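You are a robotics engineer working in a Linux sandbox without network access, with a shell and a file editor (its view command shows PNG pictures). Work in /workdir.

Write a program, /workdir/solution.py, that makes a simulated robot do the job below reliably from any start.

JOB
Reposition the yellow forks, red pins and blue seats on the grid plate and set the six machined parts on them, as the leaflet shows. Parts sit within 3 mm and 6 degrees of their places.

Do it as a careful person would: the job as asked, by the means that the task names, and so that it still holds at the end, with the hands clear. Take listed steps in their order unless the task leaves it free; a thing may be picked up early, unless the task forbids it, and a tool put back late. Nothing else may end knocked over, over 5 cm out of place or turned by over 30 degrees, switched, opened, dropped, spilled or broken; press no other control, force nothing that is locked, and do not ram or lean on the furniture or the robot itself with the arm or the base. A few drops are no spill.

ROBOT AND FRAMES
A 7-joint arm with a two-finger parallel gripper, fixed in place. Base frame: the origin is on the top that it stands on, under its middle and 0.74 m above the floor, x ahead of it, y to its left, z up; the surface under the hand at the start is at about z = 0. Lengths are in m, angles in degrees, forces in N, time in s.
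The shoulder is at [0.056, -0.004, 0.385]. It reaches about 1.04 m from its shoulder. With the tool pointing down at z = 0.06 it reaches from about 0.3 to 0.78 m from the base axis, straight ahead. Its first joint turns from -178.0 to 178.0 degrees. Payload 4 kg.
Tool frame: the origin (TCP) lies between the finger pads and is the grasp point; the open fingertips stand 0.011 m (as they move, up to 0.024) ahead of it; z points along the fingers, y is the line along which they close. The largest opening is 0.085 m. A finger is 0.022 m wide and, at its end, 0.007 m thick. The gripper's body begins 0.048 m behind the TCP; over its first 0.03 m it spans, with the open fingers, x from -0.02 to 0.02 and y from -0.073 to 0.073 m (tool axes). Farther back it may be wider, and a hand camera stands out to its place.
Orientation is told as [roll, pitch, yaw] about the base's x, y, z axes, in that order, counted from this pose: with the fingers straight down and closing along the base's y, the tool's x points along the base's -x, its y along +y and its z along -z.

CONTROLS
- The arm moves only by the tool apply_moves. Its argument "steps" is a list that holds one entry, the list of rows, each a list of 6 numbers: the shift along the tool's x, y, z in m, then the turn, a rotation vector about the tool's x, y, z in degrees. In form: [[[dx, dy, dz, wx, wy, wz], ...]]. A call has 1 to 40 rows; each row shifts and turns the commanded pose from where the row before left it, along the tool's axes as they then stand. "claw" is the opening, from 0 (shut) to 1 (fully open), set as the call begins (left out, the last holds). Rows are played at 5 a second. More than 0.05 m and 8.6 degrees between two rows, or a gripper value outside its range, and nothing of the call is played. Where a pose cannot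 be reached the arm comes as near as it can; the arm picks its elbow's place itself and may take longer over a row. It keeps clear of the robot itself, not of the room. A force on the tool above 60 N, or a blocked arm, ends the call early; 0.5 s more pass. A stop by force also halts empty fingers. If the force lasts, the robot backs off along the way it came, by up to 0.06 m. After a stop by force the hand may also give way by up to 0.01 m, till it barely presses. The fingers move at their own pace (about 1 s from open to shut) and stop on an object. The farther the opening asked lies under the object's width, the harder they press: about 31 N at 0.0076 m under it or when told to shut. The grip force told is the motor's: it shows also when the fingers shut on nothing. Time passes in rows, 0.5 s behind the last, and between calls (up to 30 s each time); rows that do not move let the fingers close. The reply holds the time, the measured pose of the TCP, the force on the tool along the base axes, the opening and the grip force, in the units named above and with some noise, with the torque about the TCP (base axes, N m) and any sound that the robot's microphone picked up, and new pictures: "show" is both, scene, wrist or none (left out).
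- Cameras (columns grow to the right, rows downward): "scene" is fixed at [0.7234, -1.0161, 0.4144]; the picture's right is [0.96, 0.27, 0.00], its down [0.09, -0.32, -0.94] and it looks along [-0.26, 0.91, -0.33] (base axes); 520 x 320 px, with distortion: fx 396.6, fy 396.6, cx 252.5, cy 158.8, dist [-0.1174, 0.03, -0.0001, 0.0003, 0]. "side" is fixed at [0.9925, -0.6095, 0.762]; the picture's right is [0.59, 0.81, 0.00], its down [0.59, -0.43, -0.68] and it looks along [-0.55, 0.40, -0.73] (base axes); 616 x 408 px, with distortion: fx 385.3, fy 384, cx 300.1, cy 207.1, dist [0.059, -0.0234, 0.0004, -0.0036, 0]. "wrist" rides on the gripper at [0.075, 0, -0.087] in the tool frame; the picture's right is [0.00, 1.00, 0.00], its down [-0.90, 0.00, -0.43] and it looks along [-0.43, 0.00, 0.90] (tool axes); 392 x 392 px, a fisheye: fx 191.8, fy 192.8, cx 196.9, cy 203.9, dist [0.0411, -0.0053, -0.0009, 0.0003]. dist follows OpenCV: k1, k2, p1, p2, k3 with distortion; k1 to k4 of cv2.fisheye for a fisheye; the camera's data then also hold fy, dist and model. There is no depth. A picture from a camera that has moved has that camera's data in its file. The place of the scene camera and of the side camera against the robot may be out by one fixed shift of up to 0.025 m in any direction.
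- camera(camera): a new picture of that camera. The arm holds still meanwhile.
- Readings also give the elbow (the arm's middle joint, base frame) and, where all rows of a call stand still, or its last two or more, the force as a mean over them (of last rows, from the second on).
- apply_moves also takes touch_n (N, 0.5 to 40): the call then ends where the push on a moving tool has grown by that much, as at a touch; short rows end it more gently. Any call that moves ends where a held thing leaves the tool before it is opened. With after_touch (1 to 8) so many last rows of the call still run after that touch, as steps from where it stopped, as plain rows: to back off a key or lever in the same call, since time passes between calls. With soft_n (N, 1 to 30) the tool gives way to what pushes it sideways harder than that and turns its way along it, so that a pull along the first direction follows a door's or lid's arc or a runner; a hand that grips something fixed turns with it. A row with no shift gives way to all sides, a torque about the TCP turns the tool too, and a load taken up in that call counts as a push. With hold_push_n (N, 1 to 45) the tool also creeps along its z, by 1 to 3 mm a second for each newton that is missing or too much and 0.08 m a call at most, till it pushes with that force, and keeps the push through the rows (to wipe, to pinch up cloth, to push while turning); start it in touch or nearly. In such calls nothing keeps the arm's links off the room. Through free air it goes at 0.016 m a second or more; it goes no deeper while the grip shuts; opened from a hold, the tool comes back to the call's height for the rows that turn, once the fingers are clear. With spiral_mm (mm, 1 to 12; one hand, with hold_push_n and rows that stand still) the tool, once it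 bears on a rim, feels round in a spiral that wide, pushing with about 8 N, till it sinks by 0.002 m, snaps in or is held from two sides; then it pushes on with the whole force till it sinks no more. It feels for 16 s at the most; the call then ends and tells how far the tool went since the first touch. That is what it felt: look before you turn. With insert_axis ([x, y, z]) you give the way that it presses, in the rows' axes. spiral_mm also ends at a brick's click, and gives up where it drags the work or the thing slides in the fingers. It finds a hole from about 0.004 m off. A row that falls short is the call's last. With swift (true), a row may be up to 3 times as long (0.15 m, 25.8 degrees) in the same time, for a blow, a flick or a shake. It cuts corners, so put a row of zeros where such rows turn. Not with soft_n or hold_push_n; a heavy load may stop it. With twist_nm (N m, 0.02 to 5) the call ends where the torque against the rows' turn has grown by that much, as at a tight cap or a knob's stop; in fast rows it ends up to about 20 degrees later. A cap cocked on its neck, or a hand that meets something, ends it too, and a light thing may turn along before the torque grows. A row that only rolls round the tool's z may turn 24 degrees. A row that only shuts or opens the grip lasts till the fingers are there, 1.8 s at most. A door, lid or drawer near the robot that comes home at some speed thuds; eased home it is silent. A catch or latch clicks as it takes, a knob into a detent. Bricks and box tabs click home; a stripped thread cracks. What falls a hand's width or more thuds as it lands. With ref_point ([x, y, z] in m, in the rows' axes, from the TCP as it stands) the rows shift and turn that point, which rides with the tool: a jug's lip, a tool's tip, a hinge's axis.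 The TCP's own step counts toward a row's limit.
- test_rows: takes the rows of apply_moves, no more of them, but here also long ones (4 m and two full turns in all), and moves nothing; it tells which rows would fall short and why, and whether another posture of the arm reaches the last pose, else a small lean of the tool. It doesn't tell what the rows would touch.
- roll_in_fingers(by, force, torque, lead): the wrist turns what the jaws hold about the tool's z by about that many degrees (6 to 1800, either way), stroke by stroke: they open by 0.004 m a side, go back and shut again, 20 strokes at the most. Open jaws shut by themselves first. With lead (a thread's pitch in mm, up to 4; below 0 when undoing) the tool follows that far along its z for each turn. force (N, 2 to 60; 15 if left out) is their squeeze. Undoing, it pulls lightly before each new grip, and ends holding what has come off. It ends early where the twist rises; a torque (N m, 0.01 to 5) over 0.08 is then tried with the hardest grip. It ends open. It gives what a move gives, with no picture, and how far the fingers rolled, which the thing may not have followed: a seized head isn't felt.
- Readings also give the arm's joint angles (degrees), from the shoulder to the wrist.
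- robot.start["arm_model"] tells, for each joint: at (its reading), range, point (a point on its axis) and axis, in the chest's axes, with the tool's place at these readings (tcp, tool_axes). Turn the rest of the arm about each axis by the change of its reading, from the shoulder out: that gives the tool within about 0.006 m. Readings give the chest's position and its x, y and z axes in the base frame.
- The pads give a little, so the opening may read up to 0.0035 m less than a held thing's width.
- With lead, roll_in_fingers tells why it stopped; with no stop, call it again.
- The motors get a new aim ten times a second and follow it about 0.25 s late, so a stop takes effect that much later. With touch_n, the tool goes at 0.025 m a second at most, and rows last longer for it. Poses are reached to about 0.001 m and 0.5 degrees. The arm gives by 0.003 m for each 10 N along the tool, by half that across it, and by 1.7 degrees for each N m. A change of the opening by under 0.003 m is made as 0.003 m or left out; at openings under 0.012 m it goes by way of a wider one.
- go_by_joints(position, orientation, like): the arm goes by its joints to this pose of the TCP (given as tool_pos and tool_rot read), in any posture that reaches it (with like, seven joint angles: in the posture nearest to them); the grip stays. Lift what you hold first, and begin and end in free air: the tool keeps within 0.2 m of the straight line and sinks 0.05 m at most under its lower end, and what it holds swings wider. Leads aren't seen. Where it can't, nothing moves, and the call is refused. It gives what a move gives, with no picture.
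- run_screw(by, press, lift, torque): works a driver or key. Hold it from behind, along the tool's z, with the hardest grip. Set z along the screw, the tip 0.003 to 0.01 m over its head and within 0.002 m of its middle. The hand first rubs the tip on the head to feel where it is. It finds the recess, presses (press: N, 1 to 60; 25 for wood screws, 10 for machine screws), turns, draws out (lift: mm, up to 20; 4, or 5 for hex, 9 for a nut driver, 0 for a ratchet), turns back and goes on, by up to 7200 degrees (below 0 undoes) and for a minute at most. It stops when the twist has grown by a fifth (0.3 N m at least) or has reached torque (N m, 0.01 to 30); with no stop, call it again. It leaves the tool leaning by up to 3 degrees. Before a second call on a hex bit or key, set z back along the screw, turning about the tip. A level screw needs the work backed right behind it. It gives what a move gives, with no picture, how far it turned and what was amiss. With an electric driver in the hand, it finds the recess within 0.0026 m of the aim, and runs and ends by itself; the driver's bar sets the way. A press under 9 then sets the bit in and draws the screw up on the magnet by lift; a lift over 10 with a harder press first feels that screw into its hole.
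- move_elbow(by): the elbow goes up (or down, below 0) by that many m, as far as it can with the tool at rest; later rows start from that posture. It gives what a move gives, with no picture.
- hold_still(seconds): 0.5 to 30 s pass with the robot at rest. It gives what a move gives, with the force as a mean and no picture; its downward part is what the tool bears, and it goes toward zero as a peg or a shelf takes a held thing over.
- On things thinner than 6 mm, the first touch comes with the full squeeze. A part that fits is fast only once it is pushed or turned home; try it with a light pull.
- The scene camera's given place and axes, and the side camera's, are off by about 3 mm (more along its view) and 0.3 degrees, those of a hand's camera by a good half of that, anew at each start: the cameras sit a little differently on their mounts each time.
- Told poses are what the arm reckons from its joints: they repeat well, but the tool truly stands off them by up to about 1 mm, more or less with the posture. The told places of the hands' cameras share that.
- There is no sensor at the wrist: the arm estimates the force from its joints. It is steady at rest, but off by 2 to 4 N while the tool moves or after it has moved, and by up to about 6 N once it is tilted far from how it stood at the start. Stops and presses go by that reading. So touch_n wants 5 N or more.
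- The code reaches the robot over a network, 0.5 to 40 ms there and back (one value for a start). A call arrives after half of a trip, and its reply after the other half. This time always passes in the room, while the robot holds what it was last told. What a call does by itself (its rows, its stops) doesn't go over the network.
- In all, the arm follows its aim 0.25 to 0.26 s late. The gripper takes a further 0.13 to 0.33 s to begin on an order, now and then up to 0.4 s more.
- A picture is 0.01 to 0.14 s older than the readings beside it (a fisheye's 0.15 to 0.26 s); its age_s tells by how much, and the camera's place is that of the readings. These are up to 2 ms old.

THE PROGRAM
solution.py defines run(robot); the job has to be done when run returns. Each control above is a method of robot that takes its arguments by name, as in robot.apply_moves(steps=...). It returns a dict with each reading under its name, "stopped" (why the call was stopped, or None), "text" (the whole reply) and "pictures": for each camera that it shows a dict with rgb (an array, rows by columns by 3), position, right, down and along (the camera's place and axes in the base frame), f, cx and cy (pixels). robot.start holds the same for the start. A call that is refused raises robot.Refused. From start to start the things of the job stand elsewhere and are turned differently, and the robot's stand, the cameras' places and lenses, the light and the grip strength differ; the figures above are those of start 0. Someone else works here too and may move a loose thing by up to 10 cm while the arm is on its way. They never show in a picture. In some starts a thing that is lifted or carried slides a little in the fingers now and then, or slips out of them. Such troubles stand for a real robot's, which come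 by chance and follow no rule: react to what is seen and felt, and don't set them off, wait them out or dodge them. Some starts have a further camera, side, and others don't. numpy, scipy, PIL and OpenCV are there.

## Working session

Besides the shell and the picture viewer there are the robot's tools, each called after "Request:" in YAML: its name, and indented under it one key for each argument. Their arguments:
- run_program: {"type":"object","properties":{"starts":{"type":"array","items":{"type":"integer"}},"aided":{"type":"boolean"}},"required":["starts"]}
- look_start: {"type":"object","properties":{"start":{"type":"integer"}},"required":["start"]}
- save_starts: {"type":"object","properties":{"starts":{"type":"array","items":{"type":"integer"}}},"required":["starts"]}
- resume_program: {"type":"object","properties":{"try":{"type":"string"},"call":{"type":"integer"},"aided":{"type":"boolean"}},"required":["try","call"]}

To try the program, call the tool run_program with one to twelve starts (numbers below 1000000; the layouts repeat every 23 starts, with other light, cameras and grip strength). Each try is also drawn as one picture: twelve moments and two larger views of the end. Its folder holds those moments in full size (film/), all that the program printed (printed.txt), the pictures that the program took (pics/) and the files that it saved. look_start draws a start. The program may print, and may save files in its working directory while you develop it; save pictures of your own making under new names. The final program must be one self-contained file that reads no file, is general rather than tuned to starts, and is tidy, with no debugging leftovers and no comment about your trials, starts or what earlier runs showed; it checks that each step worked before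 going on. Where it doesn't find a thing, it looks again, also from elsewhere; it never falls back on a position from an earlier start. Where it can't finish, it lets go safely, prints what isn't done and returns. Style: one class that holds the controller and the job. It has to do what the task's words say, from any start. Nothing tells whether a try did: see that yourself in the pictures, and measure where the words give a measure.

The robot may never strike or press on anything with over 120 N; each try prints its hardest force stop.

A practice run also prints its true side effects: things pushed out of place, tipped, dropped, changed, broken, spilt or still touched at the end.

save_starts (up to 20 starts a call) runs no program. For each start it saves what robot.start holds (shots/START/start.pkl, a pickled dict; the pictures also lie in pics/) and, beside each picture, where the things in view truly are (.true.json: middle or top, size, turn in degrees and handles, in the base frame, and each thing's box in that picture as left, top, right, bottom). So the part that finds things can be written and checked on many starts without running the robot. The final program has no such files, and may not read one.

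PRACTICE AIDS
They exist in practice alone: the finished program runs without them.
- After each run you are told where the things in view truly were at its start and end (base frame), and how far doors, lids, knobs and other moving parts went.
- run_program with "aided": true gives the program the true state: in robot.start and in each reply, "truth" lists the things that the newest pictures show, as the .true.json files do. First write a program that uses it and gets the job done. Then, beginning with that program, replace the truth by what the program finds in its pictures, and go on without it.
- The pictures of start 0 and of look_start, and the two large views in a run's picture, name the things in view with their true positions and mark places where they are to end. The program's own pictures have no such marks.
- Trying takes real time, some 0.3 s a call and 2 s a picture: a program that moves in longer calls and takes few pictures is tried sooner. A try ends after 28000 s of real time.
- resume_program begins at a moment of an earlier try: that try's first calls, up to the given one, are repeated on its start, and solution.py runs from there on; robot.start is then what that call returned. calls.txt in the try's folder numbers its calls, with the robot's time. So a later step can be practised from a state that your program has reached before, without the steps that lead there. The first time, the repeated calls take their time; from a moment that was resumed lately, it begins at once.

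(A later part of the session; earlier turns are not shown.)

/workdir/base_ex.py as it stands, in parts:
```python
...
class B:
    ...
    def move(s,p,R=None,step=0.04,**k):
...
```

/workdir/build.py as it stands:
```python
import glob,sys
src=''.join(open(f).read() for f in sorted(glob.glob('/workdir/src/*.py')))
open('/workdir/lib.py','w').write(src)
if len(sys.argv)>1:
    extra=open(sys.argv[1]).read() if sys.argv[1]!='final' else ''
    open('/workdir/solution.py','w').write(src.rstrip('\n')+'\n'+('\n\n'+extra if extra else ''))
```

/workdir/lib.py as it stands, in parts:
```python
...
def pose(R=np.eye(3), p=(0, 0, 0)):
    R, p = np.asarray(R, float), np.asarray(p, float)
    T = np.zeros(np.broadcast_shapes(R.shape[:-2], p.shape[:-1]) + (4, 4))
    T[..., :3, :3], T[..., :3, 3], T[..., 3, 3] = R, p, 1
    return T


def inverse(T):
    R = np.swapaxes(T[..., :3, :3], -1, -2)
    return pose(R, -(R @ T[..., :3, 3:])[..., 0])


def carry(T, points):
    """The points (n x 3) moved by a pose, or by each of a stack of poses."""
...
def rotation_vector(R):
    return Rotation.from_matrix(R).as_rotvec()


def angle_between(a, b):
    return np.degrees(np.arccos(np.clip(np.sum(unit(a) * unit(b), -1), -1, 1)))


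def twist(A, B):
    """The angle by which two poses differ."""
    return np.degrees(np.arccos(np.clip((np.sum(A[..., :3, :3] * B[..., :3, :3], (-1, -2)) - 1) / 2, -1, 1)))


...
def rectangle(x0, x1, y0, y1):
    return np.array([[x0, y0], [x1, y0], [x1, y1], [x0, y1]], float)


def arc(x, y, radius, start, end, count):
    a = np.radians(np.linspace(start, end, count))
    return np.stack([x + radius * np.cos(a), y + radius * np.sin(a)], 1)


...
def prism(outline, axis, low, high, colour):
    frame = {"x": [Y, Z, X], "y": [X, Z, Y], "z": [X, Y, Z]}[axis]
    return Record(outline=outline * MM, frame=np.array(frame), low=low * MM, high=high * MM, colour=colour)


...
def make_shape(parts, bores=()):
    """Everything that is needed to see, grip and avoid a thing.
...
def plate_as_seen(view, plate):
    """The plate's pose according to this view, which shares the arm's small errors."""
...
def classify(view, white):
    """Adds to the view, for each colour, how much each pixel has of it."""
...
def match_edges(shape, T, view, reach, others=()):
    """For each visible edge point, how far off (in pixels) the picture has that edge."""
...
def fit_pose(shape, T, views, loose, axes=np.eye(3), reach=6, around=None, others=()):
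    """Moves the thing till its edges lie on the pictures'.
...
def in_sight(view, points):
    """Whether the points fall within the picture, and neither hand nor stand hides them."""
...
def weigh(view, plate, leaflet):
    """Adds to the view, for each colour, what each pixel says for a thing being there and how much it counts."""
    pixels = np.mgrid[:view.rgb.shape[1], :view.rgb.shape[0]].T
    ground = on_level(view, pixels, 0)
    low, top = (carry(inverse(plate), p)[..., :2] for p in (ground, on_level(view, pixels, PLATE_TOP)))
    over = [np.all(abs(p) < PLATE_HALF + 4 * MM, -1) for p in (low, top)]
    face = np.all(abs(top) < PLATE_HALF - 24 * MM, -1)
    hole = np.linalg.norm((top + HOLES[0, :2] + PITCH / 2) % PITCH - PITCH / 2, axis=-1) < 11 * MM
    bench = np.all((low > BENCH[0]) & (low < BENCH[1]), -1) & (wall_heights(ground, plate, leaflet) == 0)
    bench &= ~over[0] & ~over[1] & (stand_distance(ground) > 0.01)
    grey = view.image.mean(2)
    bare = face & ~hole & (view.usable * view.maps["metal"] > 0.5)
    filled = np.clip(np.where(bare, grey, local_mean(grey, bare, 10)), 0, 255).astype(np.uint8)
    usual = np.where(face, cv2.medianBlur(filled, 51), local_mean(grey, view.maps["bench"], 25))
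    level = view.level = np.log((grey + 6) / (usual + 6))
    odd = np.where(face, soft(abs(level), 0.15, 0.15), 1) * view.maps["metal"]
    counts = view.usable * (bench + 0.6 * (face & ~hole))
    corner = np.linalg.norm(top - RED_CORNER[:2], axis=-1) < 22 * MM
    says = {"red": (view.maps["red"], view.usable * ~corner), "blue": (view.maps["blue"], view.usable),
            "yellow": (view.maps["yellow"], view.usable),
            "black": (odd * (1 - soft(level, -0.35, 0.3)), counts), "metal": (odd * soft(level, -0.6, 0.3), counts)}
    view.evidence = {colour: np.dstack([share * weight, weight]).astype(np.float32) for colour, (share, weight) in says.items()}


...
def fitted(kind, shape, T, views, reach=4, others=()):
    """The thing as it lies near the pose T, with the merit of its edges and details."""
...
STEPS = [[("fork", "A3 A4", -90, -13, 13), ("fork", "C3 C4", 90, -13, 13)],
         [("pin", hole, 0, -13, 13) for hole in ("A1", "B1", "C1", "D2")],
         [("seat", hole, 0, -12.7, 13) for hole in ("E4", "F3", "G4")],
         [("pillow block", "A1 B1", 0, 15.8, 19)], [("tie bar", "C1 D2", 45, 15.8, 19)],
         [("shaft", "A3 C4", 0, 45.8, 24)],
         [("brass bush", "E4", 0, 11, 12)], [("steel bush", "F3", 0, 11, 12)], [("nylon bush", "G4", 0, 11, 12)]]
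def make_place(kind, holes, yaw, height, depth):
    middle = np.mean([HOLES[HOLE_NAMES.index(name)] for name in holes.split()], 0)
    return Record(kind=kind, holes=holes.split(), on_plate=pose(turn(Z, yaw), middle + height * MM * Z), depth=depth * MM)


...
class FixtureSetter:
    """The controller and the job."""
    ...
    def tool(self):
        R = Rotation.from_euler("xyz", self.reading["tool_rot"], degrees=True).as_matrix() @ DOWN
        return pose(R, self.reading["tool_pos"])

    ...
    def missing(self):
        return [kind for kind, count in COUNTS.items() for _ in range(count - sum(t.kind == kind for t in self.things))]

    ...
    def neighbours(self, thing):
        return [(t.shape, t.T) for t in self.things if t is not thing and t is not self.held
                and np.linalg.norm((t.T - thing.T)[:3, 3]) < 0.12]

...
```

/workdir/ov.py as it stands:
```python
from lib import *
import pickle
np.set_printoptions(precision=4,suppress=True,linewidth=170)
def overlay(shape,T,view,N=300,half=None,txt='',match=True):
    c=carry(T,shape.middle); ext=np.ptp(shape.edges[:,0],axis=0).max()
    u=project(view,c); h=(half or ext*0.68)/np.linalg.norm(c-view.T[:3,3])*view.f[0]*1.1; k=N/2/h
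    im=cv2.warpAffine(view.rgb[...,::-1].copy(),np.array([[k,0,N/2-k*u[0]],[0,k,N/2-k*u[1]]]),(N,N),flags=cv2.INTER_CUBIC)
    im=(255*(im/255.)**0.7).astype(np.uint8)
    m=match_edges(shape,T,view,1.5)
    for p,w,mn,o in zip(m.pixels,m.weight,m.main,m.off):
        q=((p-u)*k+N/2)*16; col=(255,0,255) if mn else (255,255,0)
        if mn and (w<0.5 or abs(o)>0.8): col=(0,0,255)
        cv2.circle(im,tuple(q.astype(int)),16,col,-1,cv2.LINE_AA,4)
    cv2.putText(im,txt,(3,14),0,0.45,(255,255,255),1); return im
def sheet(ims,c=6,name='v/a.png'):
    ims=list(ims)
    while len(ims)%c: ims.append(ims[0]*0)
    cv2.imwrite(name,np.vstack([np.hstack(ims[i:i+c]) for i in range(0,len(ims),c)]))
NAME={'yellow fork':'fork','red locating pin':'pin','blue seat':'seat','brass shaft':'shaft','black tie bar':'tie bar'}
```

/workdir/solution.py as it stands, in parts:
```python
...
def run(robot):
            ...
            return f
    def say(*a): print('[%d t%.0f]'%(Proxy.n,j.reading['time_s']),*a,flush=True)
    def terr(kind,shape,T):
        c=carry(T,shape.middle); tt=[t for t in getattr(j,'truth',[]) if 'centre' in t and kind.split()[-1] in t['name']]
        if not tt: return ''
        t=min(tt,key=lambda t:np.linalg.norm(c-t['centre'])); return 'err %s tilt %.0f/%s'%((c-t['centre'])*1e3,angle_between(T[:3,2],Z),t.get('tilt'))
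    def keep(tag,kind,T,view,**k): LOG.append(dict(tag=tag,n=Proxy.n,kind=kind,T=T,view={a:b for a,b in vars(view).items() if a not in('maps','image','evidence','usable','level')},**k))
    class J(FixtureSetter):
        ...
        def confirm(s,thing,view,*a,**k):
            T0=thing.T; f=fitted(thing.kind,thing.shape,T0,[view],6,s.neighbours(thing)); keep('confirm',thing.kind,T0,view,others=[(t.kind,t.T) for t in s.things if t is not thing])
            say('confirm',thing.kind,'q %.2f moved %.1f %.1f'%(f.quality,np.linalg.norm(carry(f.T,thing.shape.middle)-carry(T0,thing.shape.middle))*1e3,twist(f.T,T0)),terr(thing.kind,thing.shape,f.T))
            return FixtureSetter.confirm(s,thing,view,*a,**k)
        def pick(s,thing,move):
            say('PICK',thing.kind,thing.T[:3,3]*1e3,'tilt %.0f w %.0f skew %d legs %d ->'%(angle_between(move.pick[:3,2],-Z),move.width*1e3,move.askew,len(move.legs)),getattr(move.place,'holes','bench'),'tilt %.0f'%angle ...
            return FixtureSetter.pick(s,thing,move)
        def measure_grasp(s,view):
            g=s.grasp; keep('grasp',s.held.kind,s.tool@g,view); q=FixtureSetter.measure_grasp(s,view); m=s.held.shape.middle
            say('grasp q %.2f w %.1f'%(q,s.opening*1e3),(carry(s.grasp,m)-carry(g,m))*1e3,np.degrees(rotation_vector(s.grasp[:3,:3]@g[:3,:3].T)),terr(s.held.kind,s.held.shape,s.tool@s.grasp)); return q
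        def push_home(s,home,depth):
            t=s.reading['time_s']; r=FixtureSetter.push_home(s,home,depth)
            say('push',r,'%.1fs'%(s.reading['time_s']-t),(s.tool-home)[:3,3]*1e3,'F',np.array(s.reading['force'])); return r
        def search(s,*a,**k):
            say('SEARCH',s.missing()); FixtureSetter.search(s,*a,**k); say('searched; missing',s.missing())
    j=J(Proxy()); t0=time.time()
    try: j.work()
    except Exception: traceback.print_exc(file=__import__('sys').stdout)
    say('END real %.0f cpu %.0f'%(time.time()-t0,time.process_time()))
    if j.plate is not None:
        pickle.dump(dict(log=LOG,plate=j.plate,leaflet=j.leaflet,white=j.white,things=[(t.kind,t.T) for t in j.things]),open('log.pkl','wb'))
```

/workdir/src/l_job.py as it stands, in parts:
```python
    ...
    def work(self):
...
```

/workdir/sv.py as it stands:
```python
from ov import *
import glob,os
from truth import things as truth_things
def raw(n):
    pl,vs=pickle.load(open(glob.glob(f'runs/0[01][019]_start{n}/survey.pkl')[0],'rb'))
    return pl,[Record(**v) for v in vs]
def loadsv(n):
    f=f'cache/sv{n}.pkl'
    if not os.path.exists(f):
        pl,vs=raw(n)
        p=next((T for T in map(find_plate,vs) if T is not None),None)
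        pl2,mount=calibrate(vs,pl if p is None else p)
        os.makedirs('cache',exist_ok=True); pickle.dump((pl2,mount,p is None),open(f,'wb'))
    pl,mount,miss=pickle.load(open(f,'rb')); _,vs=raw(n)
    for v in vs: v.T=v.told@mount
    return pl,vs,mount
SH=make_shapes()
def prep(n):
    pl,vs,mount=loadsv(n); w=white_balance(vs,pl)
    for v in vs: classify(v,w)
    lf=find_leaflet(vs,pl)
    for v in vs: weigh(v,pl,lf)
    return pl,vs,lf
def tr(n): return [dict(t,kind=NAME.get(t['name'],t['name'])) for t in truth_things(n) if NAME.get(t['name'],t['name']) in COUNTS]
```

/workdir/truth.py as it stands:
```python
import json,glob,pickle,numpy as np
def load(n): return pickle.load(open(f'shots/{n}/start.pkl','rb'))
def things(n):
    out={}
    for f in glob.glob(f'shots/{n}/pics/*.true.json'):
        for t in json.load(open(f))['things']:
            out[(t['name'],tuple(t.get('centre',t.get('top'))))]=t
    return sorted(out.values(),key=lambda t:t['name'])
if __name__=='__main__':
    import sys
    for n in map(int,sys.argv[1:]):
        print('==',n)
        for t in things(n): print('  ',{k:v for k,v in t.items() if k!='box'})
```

```bash
cd /workdir; cat > x_dbg.py <<'EOF'
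def run(robot):
    import pickle,time,traceback,sys
    np.set_printoptions(precision=1,suppress=True,linewidth=200)
    LOG=[]; out=open('dbg.txt','w'); ST={}
    class Proxy:
        Refused=robot.Refused; start=robot.start; n=0
        def __getattr__(s,k):
            def f(**a):
                Proxy.n+=1
                try: r=getattr(robot,k)(**a)
                except robot.Refused as e: say('REFUSED',k,str(e)[:200]); raise
                if r.get('stopped') and 'touch' not in str(r['stopped']): say('STOP',k,str(r['stopped'])[:150])
                if 'short' in r.get('text',''): say('SHORT',r['text'][:200].replace('\n',' '))
                if 'sound' in r.get('text',''): say('SOUND',[l for l in r['text'].split('\n') if 'sound' in l])
                if r.get('truth'): ST['truth']=r['truth']
                return r
            return f
    def say(*a): print('[%d t%.0f]'%(Proxy.n,j.reading['time_s']),*a,file=out,flush=True)
    def terr(kind,shape,T):
        c=carry(T,shape.middle); tt=[t for t in ST.get('truth',[]) if 'centre' in t and kind.split()[-1] in t['name']]
        if not tt: return ''
        t=min(tt,key=lambda t:np.linalg.norm(c-t['centre'])); return 'err %s tilt %.0f/%s'%((c-t['centre'])*1e3,angle_between(T[:3,2],Z),t.get('tilt'))
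    def slim(view): return {a:b for a,b in vars(view).items() if a not in('maps','image','evidence','usable','level')}
    def keep(tag,kind,T,view,**k): LOG.append(dict(tag=tag,n=Proxy.n,kind=kind,T=T,view=slim(view),truth=ST.get('truth'),**k))
    class J(FixtureSetter):
        def picture(s):
            v=FixtureSetter.picture(s); keep('pic',None,None,v,things=[(t.kind,t.T) for t in s.things]); return v
        def confirm(s,thing,view,*a,**k):
            T0=thing.T; f=fitted(thing.kind,thing.shape,T0,[view],6,s.neighbours(thing)); keep('confirm',thing.kind,T0,view,others=[(t.kind,t.T) for t in s.things if t is not thing])
            say('confirm',thing.kind,'q %.2f moved %.1f %.1f'%(f.quality,np.linalg.norm(carry(f.T,thing.shape.middle)-carry(T0,thing.shape.middle))*1e3,twist(f.T,T0)),terr(thing.kind,thing.shape,f.T),'onplate',carry(inverse(s.plate),f.T[:3,3])*1e3)
            return FixtureSetter.confirm(s,thing,view,*a,**k)
        def pick(s,thing,move):
            say('PICK',thing.kind,thing.T[:3,3]*1e3,'tilt %.0f w %.0f skew %d legs %d ->'%(angle_between(move.pick[:3,2],-Z),move.width*1e3,move.askew,len(move.legs)),getattr(move.place,'holes','bench'),'tilt %.0f'%angle_between((move.goal@move.hold)[:3,2],-Z))
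            return FixtureSetter.pick(s,thing,move)
        def measure_grasp(s,view):
            g=s.grasp; keep('grasp',s.held.kind,s.tool@g,view); q=FixtureSetter.measure_grasp(s,view); m=s.held.shape.middle
            say('grasp q %.2f w %.1f'%(q,s.opening*1e3),(carry(s.grasp,m)-carry(g,m))*1e3,np.degrees(rotation_vector(s.grasp[:3,:3]@g[:3,:3].T)),terr(s.held.kind,s.held.shape,s.tool@s.grasp)); return q
        def push_home(s,home,depth):
            t=s.reading['time_s']; r=FixtureSetter.push_home(s,home,depth)
            say('push',r,'%.1fs'%(s.reading['time_s']-t),(s.tool-home)[:3,3]*1e3,'F',np.array(s.reading['force'])); return r
        def search(s,*a,**k):
            say('SEARCH',s.missing()); FixtureSetter.search(s,*a,**k); say('searched; missing',s.missing())
        def recover(s,*a,**k):
            say('RECOVER',repr(sys.exc_info()[1])); return FixtureSetter.recover(s,*a,**k)
        def forget(s,thing):
            say('forget',thing.kind,thing.T[:3,3]*1e3); return FixtureSetter.forget(s,thing)
    j=J(Proxy()); t0=time.time()
    try: j.do_job()
    except Exception: traceback.print_exc(file=sys.stdout)
    say('END real %.0f cpu %.0f'%(time.time()-t0,time.process_time()))
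    if j.plate is not None:
        pickle.dump(dict(log=LOG,plate=j.plate,leaflet=j.leaflet,white=j.white,mount=j.mount,things=[(t.kind,t.T) for t in j.things]),open('log.pkl','wb'))
EOF
python3 - <<'EOF'
s=open('/workdir/src/l_job.py').read()
s+='''
    def do_job(self):
        try:
            self.work()
        except Trouble as trouble:
            print(f"Stopping: {trouble}.")
'''
open('/workdir/src/l_job.py','w').write(s)
EOF
python3 build.py x_dbg.py; python3 -c "import solution"
```

```text
(no output)
```

Request:
run_program:
  starts: [14]
  aided: true

```text
start 14: the program ran to its end; ended at 973 s after 553 calls; force stops 0; side effects: none; picture: runs/013_start14/film.png
truly, at the start (base frame, m): yellow fork middle [0.3, 0.301, 0.045], turned 180.0 degrees; yellow fork middle [0.3, 0.241, 0.045], turned 180.0 degrees; red locating pin middle [0.644, 0.045, 0.024], turned 18.0 degrees; red locating pin middle [0.45, 0.185, 0.031], turned 180.0 degrees; red locating pin middle [0.465, 0.39, 0.024], turned -93.0 degrees; red locating pin middle [0.091, 0.347, 0.024], turned 95.0 degrees; blue seat middle [0.584, 0.374, 0.019], turned 4.0 degrees; blue seat middle [0.728, 0.122, 0.018], turned -93.0 degrees; blue seat middle [0.406, 0.396, 0.018], turned -11.0 degrees; brass shaft middle [0.712, 0.286, 0.012], turned 100.0 degrees; pillow block middle [0.905, 0.307, 0.022], turned 157.0 degrees; black tie bar middle [0.886, 0.101, 0.008], turned -161.0 degrees; brass bush middle [0.208, 0.286, 0.02], turned 47.0 degrees; steel bush middle [0.143, 0.208, 0.02], turned 141.0 degrees; nylon bush middle [0.321, 0.428, 0.02], turned -99.0 degrees
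truly, at the end (base frame, m): yellow fork middle [0.514, 0.155, 0.045], turned -90.0 degrees; yellow fork middle [0.626, 0.155, 0.045], turned 90.0 degrees; red locating pin middle [0.57, 0.305, 0.031], turned 93.0 degrees; red locating pin middle [0.51, 0.305, 0.031], turned 135.0 degrees; red locating pin middle [0.45, 0.245, 0.031], turned -18.0 degrees; red locating pin middle [0.63, 0.305, 0.031], turned -176.0 degrees; blue seat middle [0.33, 0.185, 0.025], turned 24.0 degrees; blue seat middle [0.39, 0.125, 0.025], turned 117.0 degrees; blue seat middle [0.27, 0.125, 0.025], turned 2.0 degrees; brass shaft middle [0.57, 0.155, 0.066], turned 180.0 degrees; pillow block middle [0.599, 0.305, 0.058], turned -180.0 degrees; black tie bar middle [0.481, 0.276, 0.044], turned 45.0 degrees; brass bush middle [0.208, 0.286, 0.02], turned 47.0 degrees; steel bush middle [0.143, 0.208, 0.02], turned 141.0 degrees; nylon bush middle [0.321, 0.428, 0.02], turned -99.0 degrees; leaflet middle [0.358, -0.098, 0.133], turned 176.0 degrees
Stopping: the shaft would not go on.
```

```bash
cd /workdir; cut -c1-190 runs/013_start14/dbg.txt | tail -75
```

```text
[86 t161] grasp q 0.62 w 24.1 [-0.7  0.2  0.3] [ 0.5  1.2 -0. ] err [-1.   1.  -0.1] tilt 2/0
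[88 t164] push True 2.9s [0.7 0.5 0.2] F [-2.9 -0.4  8.6]
[92 t168] confirm pin q 0.78 moved 0.8 0.3 err [ 0.5 -0.2 -0.9] tilt 0/0 onplate [-60.3 -89.9 -13.2]
[94 t170] confirm pin q 0.74 moved 0.9 1.2 err [-0.5  0.4 -0.9] tilt 0/0 onplate [ -14.4 -175.5  -20.2]
[94 t170] PICK pin [464.5 390.4  -0.3] tilt 0 w 24 skew 0 legs 1 -> ['D2'] tilt 0
[100 t179] grasp q 0.70 w 24.1 [ 0.3 -0.1 -0. ] [-0.3  2.6  0. ] err [-0.4 -0.6 -0.4] tilt 3/0
[102 t182] push True 2.9s [-0.2  0.4  0.3] F [-3.7 -2.2  8.9]
[106 t186] confirm pin q 0.83 moved 0.9 1.2 err [ 0.3  0.2 -0.9] tilt 0/0 onplate [ -0.2 -30.3 -13.2]
[108 t191] confirm seat q 0.78 moved 0.8 0.2 err [-1.   0.3 -0.1] tilt 90/90 onplate [-134.2 -141.6   -1. ]
[108 t191] PICK seat [584.3 356.5  18.9] tilt 33 w 38 skew 0 legs 1 -> ['F3'] tilt 60
[115 t203] REFUSED go_by_joints it found no way there; nothing moved
[116 t203] REFUSED go_by_joints it found no way there; nothing moved
[121 t210] grasp q 0.62 w 38.0 [-1.5  0.4  0.2] [0.2 1.2 0.4] err [ 0.4 -0.6 -0.8] tilt 1/0
[123 t213] push True 2.9s [ 0.1  0.2 -0.6] F [-1.4 -4.   6.7]
[127 t217] confirm seat q 0.87 moved 0.7 0.3 err [-0.3 -0.1 -0.4] tilt 0/0 onplate [120.4  30.  -13.2]
[132 t230] confirm seat q 0.84 moved 1.0 0.3 err [ 0.8 -0.1 -0.5] tilt 0/0 onplate [-278.7   92.9  -20.2]
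[132 t230] PICK seat [728.8 121.9  -0.3] tilt 8 w 38 skew 0 legs 1 -> ['E4'] tilt 8
[138 t243] grasp q 0.65 w 37.1 [ 0.   0.3 -0.8] [ 0.2  0.2 -0. ] err [-0.3 -0.8 -0.2] tilt 0/0
[140 t246] push True 3.0s [ 0.1 -0.  -0.5] F [-1.4  0.4  7.6]
[144 t250] confirm seat q 0.73 moved 1.2 0.5 err [ 0.2  0.1 -0.4] tilt 0/0 onplate [ 59.9  89.8 -13.2]
[148 t255] confirm seat q 0.85 moved 1.6 0.5 err [-1.6 -0.3 -0.5] tilt 0/0 onplate [  45.7 -180.7  -20.2]
[148 t255] PICK seat [404.4 395.7  -0.3] tilt 15 w 38 skew 0 legs 1 -> ['G4'] tilt 15
[154 t265] grasp q 0.67 w 37.7 [ 0.4  0.3 -0.3] [ 0.  -0.1  0. ] err [-0.9 -0.5  0.3] tilt 0/0
[156 t268] push True 2.9s [-0.1 -0.5 -0.3] F [-0.1 -1.2  9.8]
[160 t271] confirm seat q 0.69 moved 1.1 5.1 err [-0.7 -0.5 -0.5] tilt 0/0 onplate [180.8  90.5 -13.2]
[165 t281] confirm pillow block q 0.73 moved 3.2 2.9 err [-1.5 -0.3 -0. ] tilt 0/0 onplate [-453.3  -91.9  -19.9]
[165 t281] PICK pillow block [903.5 306.7  -0. ] tilt 52 w 32 skew 12 legs 1 -> ['A1', 'B1'] tilt 53
[171 t290] grasp q 0.72 w 31.9 [-0.2  0.2  2.4] [0.3 0.  0. ] err [-0.9 -0.5 -2.1] tilt 0/0
[173 t294] push True 3.4s [ 0.6 -0.4 -1.6] F [-1.1  0.4  4. ]
[177 t298] confirm pillow block q 0.52 moved 2.3 4.4 err [ 1.9 -1.  -1.2] tilt 4/0 onplate [-154.1  -88.6   15. ]
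[182 t309] confirm pillow block q 0.68 moved 3.3 2.6 err [3.5 0.3 1.4] tilt 2/0 onplate [-155.1  -90.4   17.5]
[182 t309] PICK pillow block [605.2 305.3  37.4] tilt 2 w 32 skew 0 legs 1 -> ['A1', 'B1'] tilt 0
[188 t320] grasp q 0.59 w 31.9 [1.6 0.2 4.7] [ 0.3  1.9 -0. ] err [-1.6 -0.6 -3.4] tilt 2/2
[192 t331] grasp q 0.60 w 31.9 [ 0.1  0.3 -1.5] [-0.1  3.1  0.3] err [ 2.2  0.3 -1.4] tilt 3/1
[194 t334] push True 3.3s [-0.6  0.3  0.5] F [-0.1 -2.5  6.7]
[198 t339] confirm pillow block q 0.73 moved 1.9 2.6 err [2.1 0.1 1.7] tilt 2/0 onplate [-151.8  -90.    17.8]
[203 t351] confirm tie bar q 0.78 moved 1.3 0.1 err [ 0.5  0.7 -0.5] tilt 0/0 onplate [-436.3  113.1  -19.9]
[203 t351] PICK tie bar [886.5 101.7  -0. ] tilt 30 w 22 skew 0 legs 1 -> ['C1', 'D2'] tilt 30
[209 t357] REFUSED go_by_joints it found no way there; nothing moved
[211 t360] REFUSED go_by_joints it found no way there; nothing moved
[214 t364] REFUSED go_by_joints it found no way there; nothing moved
[218 t370] grasp q 0.76 w 22.0 [-0.5  0.1  0.6] [ 0.3 -0.1  0.2] err [-0.6 -1.3  0. ] tilt 180/0
[220 t374] push True 3.3s [ 0.5 -0.2 -0.4] F [-1.5 -1.8  4.8]
[224 t377] confirm tie bar q 0.77 moved 0.7 1.8 err [-1.3 -2.1 -0.7] tilt 178/0 onplate [-29.7 -59.2  30.9]
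[226 t384] confirm shaft q 0.77 moved 1.0 0.2 err [-0.3  1.3  0. ] tilt 0/0 onplate [-261.5  -72.5   -7.9]
[226 t384] PICK shaft [711.7 287.3  12. ] tilt 0 w 28 skew 0 legs 1 -> ['A3', 'C4'] tilt 0
[232 t394] grasp q 0.54 w 27.5 [ 0.8  0.4 -0.2] [-0.2  1.4  0.2] err [-0.3 -0.4 -0. ] tilt 1/0
[234 t398] push True 4.6s [ 0.9 -0.4  1. ] F [-1.8 -0.6  5.6]
[238 t402] confirm shaft q 0.19 moved 1.8 4.5 err [-0.3  0.4  0.5] tilt 5/11 onplate [-119.6   59.5   46.6]
[238 t402] forget shaft [569.9 153.7  66.2]
[238 t402] SEARCH ['shaft']
[267 t460] searched; missing ['shaft']
[267 t460] SEARCH ['shaft']
[293 t506] searched; missing ['shaft']
[293 t506] SEARCH ['shaft']
[319 t553] searched; missing ['shaft']
[319 t553] SEARCH ['shaft']
[345 t599] searched; missing ['shaft']
[345 t599] SEARCH ['shaft']
[371 t646] searched; missing ['shaft']
[371 t646] SEARCH ['shaft']
[397 t692] searched; missing ['shaft']
[397 t692] SEARCH ['shaft']
[423 t738] searched; missing ['shaft']
[423 t738] SEARCH ['shaft']
[449 t785] searched; missing ['shaft']
[449 t785] SEARCH ['shaft']
[475 t832] searched; missing ['shaft']
[475 t832] SEARCH ['shaft']
[501 t879] searched; missing ['shaft']
[501 t879] SEARCH ['shaft']
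[527 t925] searched; missing ['shaft']
[527 t925] SEARCH ['shaft']
[553 t973] searched; missing ['shaft']
[553 t973] END real 1060 cpu 123
```

View /workdir/runs/013_start14/film.png

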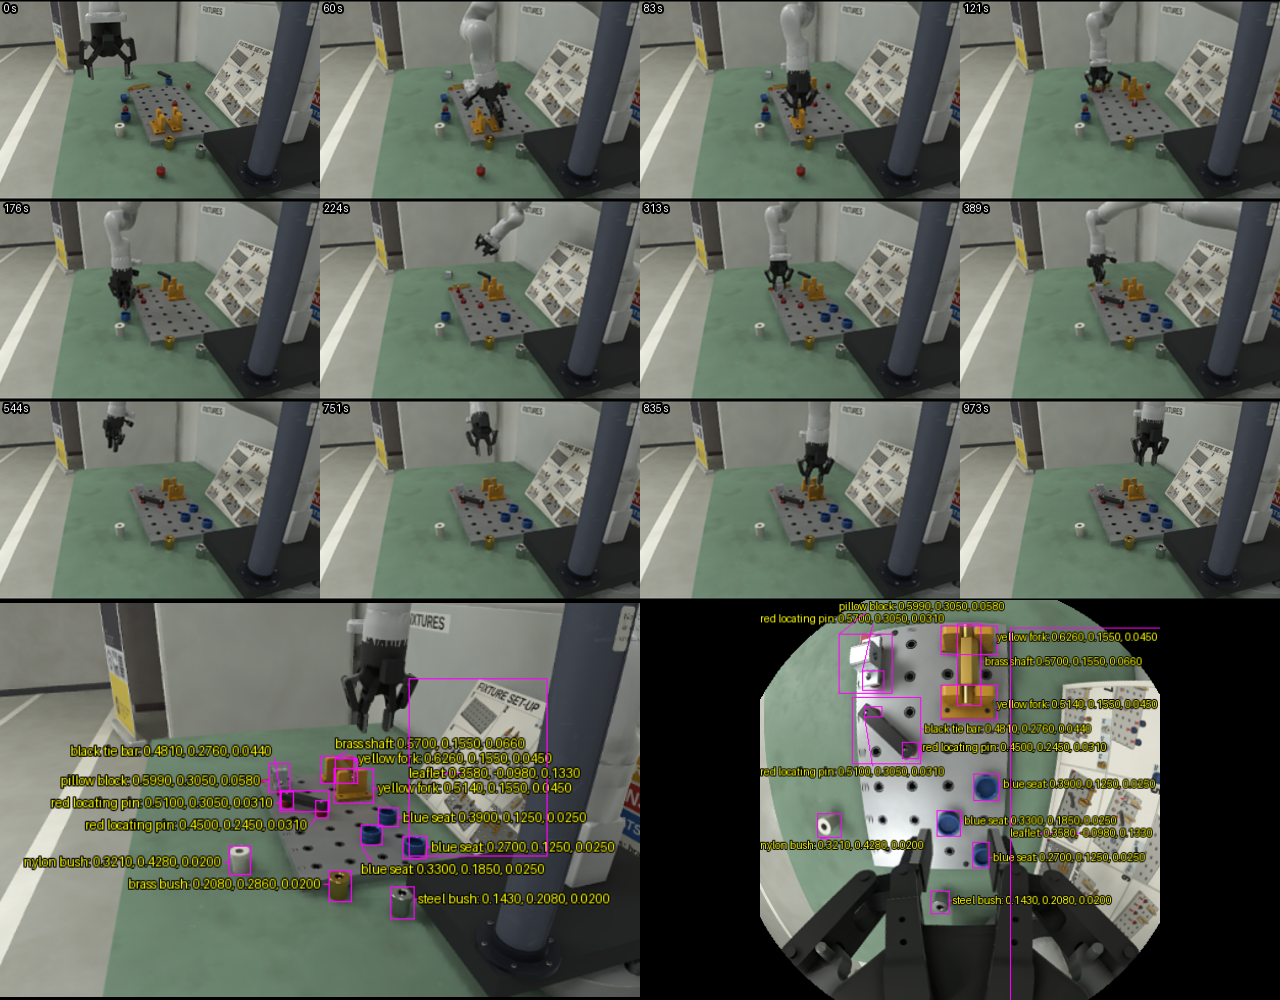

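```bash
cd /workdir; cat > lg.py <<'EOF'
from sv import *
def openlog(run):
    d=pickle.load(open(glob.glob(f'runs/{run}*/log.pkl')[0],'rb')); return d
def vw(d,e):
    v=Record(**e['view']); classify(v,d['white']); weigh(v,d['plate'],d['leaflet']); return v
def show(run,ns,N=300,c=4,fit=True):
    d=openlog(run); ims=[]
    for e in d['log']:
        if e['n'] in ns and e['tag']!='pic':
            v=vw(d,e); T=e['T']; q=0
            if fit and e['tag']=='confirm':
                f=fitted(e['kind'],SH[e['kind']],T,[v],6,[(SH[k],t) for k,t in e['others'] if np.linalg.norm((t-T)[:3,3])<0.12]); T,q=f.T,f.quality
            if fit and e['tag']=='grasp': T,q=fit_pose(SH[e['kind']],T,[v],(4,0.5,4,1.2,6,1.2),v.tool[:3,:3],6)
            ims.append(overlay(SH[e['kind']],T,v,N,txt='%d %s %.2f'%(e['n'],e['tag'],q)))
    sheet(ims,c)
if __name__=='__main__':
    import sys; show(sys.argv[1],list(map(int,sys.argv[2:])),400,3)
EOF
export OMP_NUM_THREADS=1 OPENBLAS_NUM_THREADS=1; rm -f v/a.png; python3 lg.py 013 232 238 171 177 182 198
```

```text
(no output)
```

View /workdir/v/a.png

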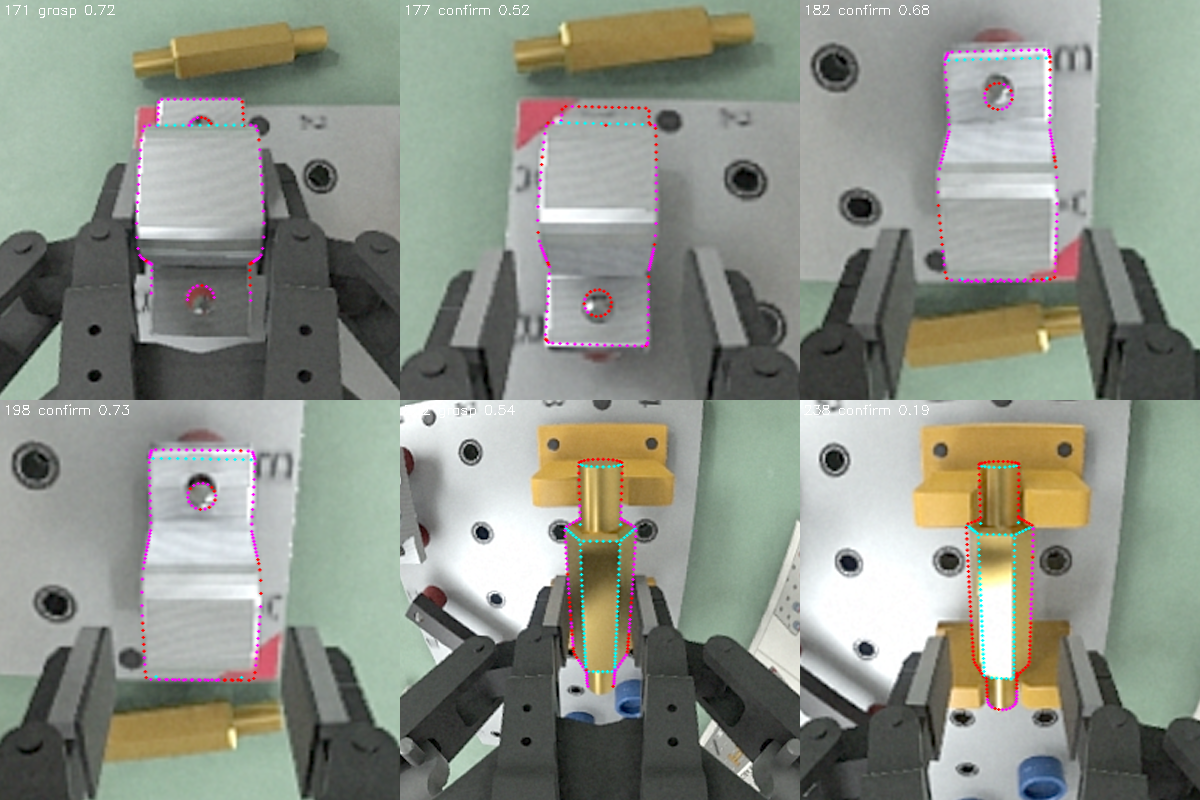

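```bash
cd /workdir; cat > t8.py <<'EOF'
from lg import *
d=openlog('013'); pl=d['plate']; ims=[]
P=make_place(*STEPS[3][0])
for e in d['log']:
    if e['n'] in (177,182,198,224,218) and e['tag']=='pic':
        v=vw(d,e); v.T=pl@inverse(plate_as_seen(v,pl))@v.T
        if e['n'] in (177,182,218): ims.append(overlay(SH['pillow block'],pl@P.on_plate,v,460,half=0.05,txt=str(e['n'])))
sheet(ims,3)
EOF
export OMP_NUM_THREADS=1 OPENBLAS_NUM_THREADS=1; rm -f v/a.png; python3 t8.py
```

```text
(no output)
```

View /workdir/v/a.png

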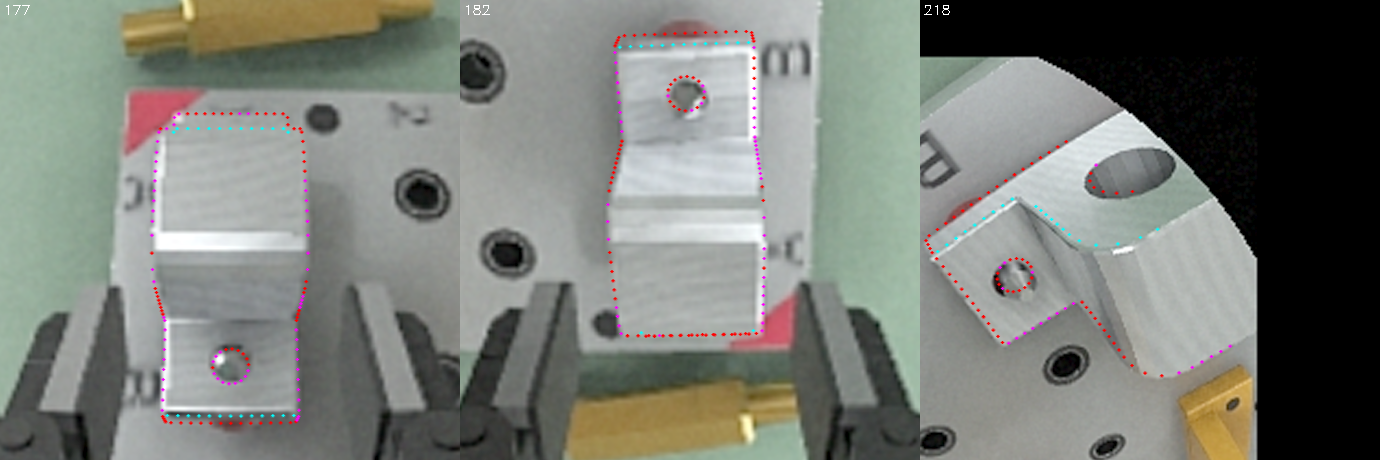

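```bash
cd /workdir; cat dims.py | cut -c1-220; python3 - <<'EOF'
from truth import *
for t in things(14):
    if t['name'] in ('pillow block','black tie bar','brass shaft','brass bush','blue seat','red locating pin','yellow fork'): print({k:v for k,v in t.items() if k!='box'})
EOF
```

```text
from ov import *
import sys
PL=pickle.load(open('plates.pkl','rb'))
data=[]
for run,n,P0 in (('006_start1',1,pose(turn(Z,180),[0.45,-0.135,0.02])),('005_start0',0,pose(turn(Z,-45),[0.555,-0.152,0.02]))):
    L=pickle.load(open(f'runs/{run}/log.pkl','rb'))
    vs=[make_view(r['pictures']['wrist']) for _,r in L]
    P,M=calibrate(vs[:20],P0); print(P[:3,3],heading(P[:3,0]),M[:3,3]*1000,np.degrees(rotation_vector(M[:3,:3])))
    for k,(nn,r) in enumerate(L):
        if not isinstance(nn[0],dict) or (run[2]=='6' and k in (9,10,13,17,18,19,20)): continue
        v=make_view(r['pictures']['wrist'],M); classify(v,np.array([1.06,1,0.92]) if n else np.ones(3)); data.append((nn[0],v,f'{run[2]}:{k}'))
def fork(d):
    up=np.r_[[[-d['w'],d['zb']],[d['w'],d['zb']]],arc(d['w']-d['r'],d['h']-d['r'],d['r'],0,90,5),[[d['s']+d['c'],d['h']],[d['s'],d['h']-d['c']]],arc(0,d['sz'],d['s'],0,-180,9),[[-d['s'],d['h']-d['c']],[-d['s']-d['c'],d['
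    return make_shape([prism(rectangle(-d['L'],d['L'],d['y0'],d['y1']),'z',13,d['zb'],'yellow'),prism(up,'y',d['u0'],d['u1'],'yellow'),prism(disc(d['p'],-30),'z',d['p0'],13,'metal'),prism(disc(d['p'],30),'z',d['p0'],13,'
def pin(d): return make_shape([prism(disc(d['R']),'z',d['z0'],d['z1'],'red'),prism(disc(d['p']),'z',0,d['z0'],'metal'),prism(disc(d['n']),'z',d['z1'],d['h'],'metal')])
def seat(d): return make_shape([prism(disc(d['R']),'z',d['z0'],d['z1'],'blue'),prism(disc(d['p']),'z',0,d['z0'],'metal')],[((0,0,d['z1']),Z,d['b'])])
def shaft(d): return make_shape([prism(disc(d['R'],sides=6),'x',-d['a'],d['a'],'yellow'),prism(disc(d['r']),'x',-d['L'],-d['a'],'yellow'),prism(disc(d['r']),'x',d['a'],d['L'],'yellow')])
def pil(d):
    boss=np.r_[[[-d['w'],d['zb']],[d['w'],d['zb']]],arc(d['w']-d['r'],d['h']-d['r'],d['r'],0,90,5),arc(d['r']-d['w'],d['h']-d['r'],d['r'],90,180,5)]
    return make_shape([prism(rectangle(-d['L'],d['L'],-d['y'],d['y']),'z',0,d['zb'],'metal'),prism(boss,'y',-d['y'],d['y'],'metal')],[((x,0,d['zb']),Z,d['b']) for x in (-30,30)]+[((0,d['y']*s,d['bz']),s*Y,d['B']) for s i
def bar(d): return make_shape([prism(rectangle(-d['L'],d['L'],-d['y'],d['y']),'z',0,d['h'],'black')],[((x*d['x'],0,d['h']),Z,d['b']) for x in (-1,1)])
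def bush(c): return lambda d: make_shape([prism(disc(d['R']),'z',d['zb'],d['h'],c),prism(disc(d['r']),'z',0,d['zb'],c)],[((0,0,d['h']),Z,d['b'])])
B=dict(R=17,r=14,zb=30,h=39,b=7)
J={'fork':(fork,dict(w=34,zb=23,r=6,h=75,s=8.5,c=3,sz=60,L=40,y0=-10,y1=26,u0=10,u1=24,p=5,p0=0,b=3.5)),'pin':(pin,dict(R=12,z0=13,z1=29,p=5.2,n=3.8,h=44.5)),
'seat':(seat,dict(R=19,z0=13,z1=36,p=5.2,b=15)),'shaft':(shaft,dict(R=13.86,a=36,L=60,r=7.5)),'pillow block':(pil,dict(w=19,zb=10,r=9,h=44,L=42,y=16,b=4.25,bz=25,B=8.5)),
'tie bar':(bar,dict(L=54,y=11,h=15,x=42.4,b=4.5)),'brass bush':(bush('yellow'),dict(B)),'nylon bush':(bush('white'),dict(B))}
ims=[]
for kind,(mk,d) in J.items():
    s=mk(d); obs=[]
    for t,v,tag in data:
        if NAME.get(t['name'],t['name'])!=kind: continue
        Rs=[turn(Z,t['yaw']+f) for f in (0,180)] if t['tilt']==0 else [turn(Z,a)@turn(X,b) for a in range(0,360,10) for b in (90,-90)]
        c=[fit_pose(s,pose(R,t['centre']-R@s.middle),[v],[3,3,1,.5,.5,5],reach=4) for R in Rs]
        T,q=max(c,key=lambda b:b[1])
        if q>0.3: obs.append([T,v,tag,t['tilt']])
    def cost(d,keep=False):
        s=mk(d); tot=0
        for o in obs:
            T,q=fit_pose(s,o[0],[o[1]],[3,3,0.25,.2,.2,5],reach=1); m=match_edges(s,T,o[1],2)
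            tot+=np.sum(m.weight*np.exp(-0.5*(m.off/0.6)**2))/np.where(m.main,1,0.3).sum()
        return tot/len(obs)
    c0=cost(d)
    for st in (1,0.5,0.25):
        for k in d:
            for sg in (1,-1):
                while True:
                    e=dict(d); e[k]+=sg*st; c=cost(e)
                    if c>c0+1e-3: d,c0=e,c
                    else: break
    print(kind,len(obs),round(c0,2),d,flush=True)
    s=mk(d)
    for o in obs[:: 1 if kind=='fork' else 4]:
        T,q=fit_pose(s,o[0],[o[1]],[3,3,1,.5,.5,5],reach=3); ims.append(overlay(s,T,o[1],N=250,txt=f'{o[2]} {q:.2f}'))
sheet(ims[:18],6)
ims=[]
def ortho(v,o,ex,ey,hx,hy,px=0.00025):
    a,b=np.meshgrid(np.arange(-hx,hx,px),np.arange(-hy,hy,px)); im=sample(v.rgb,project(v,o+a[...,None]*ex+b[...,None]*ey))[...,::-1].copy()
    im=(255*(im/255.)**0.7).astype(np.uint8)
    for t in np.arange(-0.07,0.07,0.01): u=int(round((t+hx)/px)); cv2.line(im,(u,0),(u,im.shape[0]),(255,0,0),1)
    return im
S=make_shapes()
for t,v,tag in data:
    if t['name']=='brass shaft' and tag in('6:42','6:43','5:22'):
        T,q=fit_pose(S['shaft'],pose(turn(Z,t['yaw']),t['centre']),[v],[3,3,.3,.3,.3,5],reach=4)
        ims.append(ortho(v,T[:3,3],T[:3,0],T[:3,1],0.07,0.02))
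cv2.imwrite('v/b.png',np.vstack(ims))
{'name': 'black tie bar', 'centre': [0.886, 0.101, 0.008], 'size': [0.108, 0.022, 0.015], 'yaw': -161.0, 'tilt': 0, 'foot_top_z': [0.0, 0.015]}
{'name': 'blue seat', 'centre': [0.584, 0.374, 0.019], 'size': [0.038, 0.038, 0.036], 'yaw': 4.0, 'tilt': 90, 'foot_top_z': [-0.008, 0.046]}
{'name': 'blue seat', 'centre': [0.728, 0.122, 0.018], 'size': [0.038, 0.038, 0.036], 'yaw': -93.0, 'tilt': 0, 'foot_top_z': [0.0, 0.036]}
{'name': 'blue seat', 'centre': [0.406, 0.396, 0.018], 'size': [0.038, 0.038, 0.036], 'yaw': -11.0, 'tilt': 0, 'foot_top_z': [0.0, 0.036]}
{'name': 'brass bush', 'centre': [0.208, 0.286, 0.02], 'size': [0.034, 0.034, 0.039], 'yaw': 47.0, 'tilt': 0, 'foot_top_z': [0.0, 0.039]}
{'name': 'brass shaft', 'centre': [0.712, 0.286, 0.012], 'size': [0.12, 0.028, 0.024], 'yaw': 100.0, 'tilt': 0, 'foot_top_z': [0.0, 0.024]}
{'name': 'pillow block', 'centre': [0.905, 0.307, 0.022], 'size': [0.084, 0.032, 0.044], 'yaw': 157.0, 'tilt': 0, 'foot_top_z': [0.0, 0.044]}
{'name': 'red locating pin', 'centre': [0.644, 0.045, 0.024], 'size': [0.024, 0.024, 0.047], 'yaw': 18.0, 'tilt': 0, 'foot_top_z': [0.0, 0.047]}
{'name': 'red locating pin', 'centre': [0.45, 0.185, 0.031], 'size': [0.024, 0.024, 0.047], 'yaw': 180.0, 'tilt': 0, 'foot_top_z': [0.007, 0.054]}
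{'name': 'red locating pin', 'centre': [0.465, 0.39, 0.024], 'size': [0.024, 0.024, 0.047], 'yaw': -93.0, 'tilt': 0, 'foot_top_z': [0.0, 0.047]}
{'name': 'red locating pin', 'centre': [0.091, 0.347, 0.024], 'size': [0.024, 0.024, 0.047], 'yaw': 95.0, 'tilt': 0, 'foot_top_z': [0.0, 0.047]}
{'name': 'yellow fork', 'centre': [0.3, 0.301, 0.045], 'size': [0.08, 0.036, 0.075], 'yaw': 180.0, 'tilt': 0, 'foot_top_z': [0.007, 0.082]}
{'name': 'yellow fork', 'centre': [0.3, 0.241, 0.045], 'size': [0.08, 0.036, 0.075], 'yaw': 180.0, 'tilt': 0, 'foot_top_z': [0.007, 0.082]}
```

```bash
cd /workdir; cat > t8.py <<'EOF'
from lg import *
d=openlog('013'); pl=d['plate']; ims=[]
P=make_place(*STEPS[3][0]); T0=pl@pose(p=[0,0,0.0002])@P.on_plate
def pil(d):
    boss=np.r_[[[-d['w'],d['zb']],[d['w'],d['zb']]],arc(d['w']-d['r'],d['h']-d['r'],d['r'],0,90,4),arc(d['r']-d['w'],d['h']-d['r'],d['r'],90,180,4)]
    return make_shape([prism(rectangle(-d['L'],d['L'],-d['y'],d['y']),'z',d['z0'],d['zb'],'metal'),prism(boss,'y',-d['y2'],d['y2'],'metal')],[((x,0,d['zb']),Z,d['b']) for x in (-30,30)]+[((0,d['y']*s,d['bz']),s*Y,d['B']) for s in (-1,1)])
G={1:[],2:[]}
for e in d['log']:
    if e['tag']=='pic' and (e['n'] in (177,182) or 198<=e['n']<270):
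        v=vw(d,e); c=carry(T0,[0,0,0.02])
        if np.linalg.norm(v.T[:3,3]-c)<0.3 and in_sight(v,carry(T0,SH['pillow block'].skin)).mean()>0.7:
            v.T=pl@inverse(plate_as_seen(v,pl))@v.T; v.n=e['n']; G[1 if e['n']<190 else 2].append(v)
print([v.n for v in G[2]])
D=dict(w=19,zb=10,r=9.5,h=44,L=42,y=16,y2=16,b=4.3,bz=25,B=8.5,z0=0)
Ts={k:fit_pose(pil(D),T0,G[k],[2,2,.05,.05,.05,2],reach=4)[0] for k in G}
def cost(D):
    s=pil(D); tot=0
    for k in G:
        T,q=fit_pose(s,Ts[k],G[k],[2,2,.05,.05,.05,2],reach=1)
        for v in G[k]:
            m=match_edges(s,T,v,2); tot+=np.sum(m.weight*np.exp(-0.5*(m.off/0.6)**2))/np.where(m.main,1,0.3).sum()
    return tot/sum(map(len,G.values()))
c0=cost(D); print(c0)
for st in (1,0.5,0.25):
    for k in D:
        for sg in (1,-1):
            while True:
                e=dict(D); e[k]+=sg*st; c=cost(e)
                if c>c0+1e-3: D,c0=e,c
                else: break
print(c0,D); s=pil(D)
for k in G:
    T,q=fit_pose(s,Ts[k],G[k],[2,2,.05,.05,.05,2],reach=2); print(carry(inverse(pl),T[:3,3])*1e3,q)
    ims+=[overlay(s,T,v,400,half=0.05,txt=str(v.n)) for v in G[k]]
sheet(ims[:6],3)
EOF
export OMP_NUM_THREADS=1 OPENBLAS_NUM_THREADS=1; rm -f v/a.png; python3 t8.py
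```

```text
[198, 224, 232, 238, 244, 261]
0.5598796279685144
0.590276520180618 {'w': 18, 'zb': 9.5, 'r': 11.0, 'h': 44, 'L': 42, 'y': 16, 'y2': 16, 'b': 4.55, 'bz': 26, 'B': 8.5, 'z0': 0.75}
[-151.3271  -90.0209   15.9986] 0.5730621404168399
[-148.9528  -90.0391   15.9976] 0.6048353639113078
```

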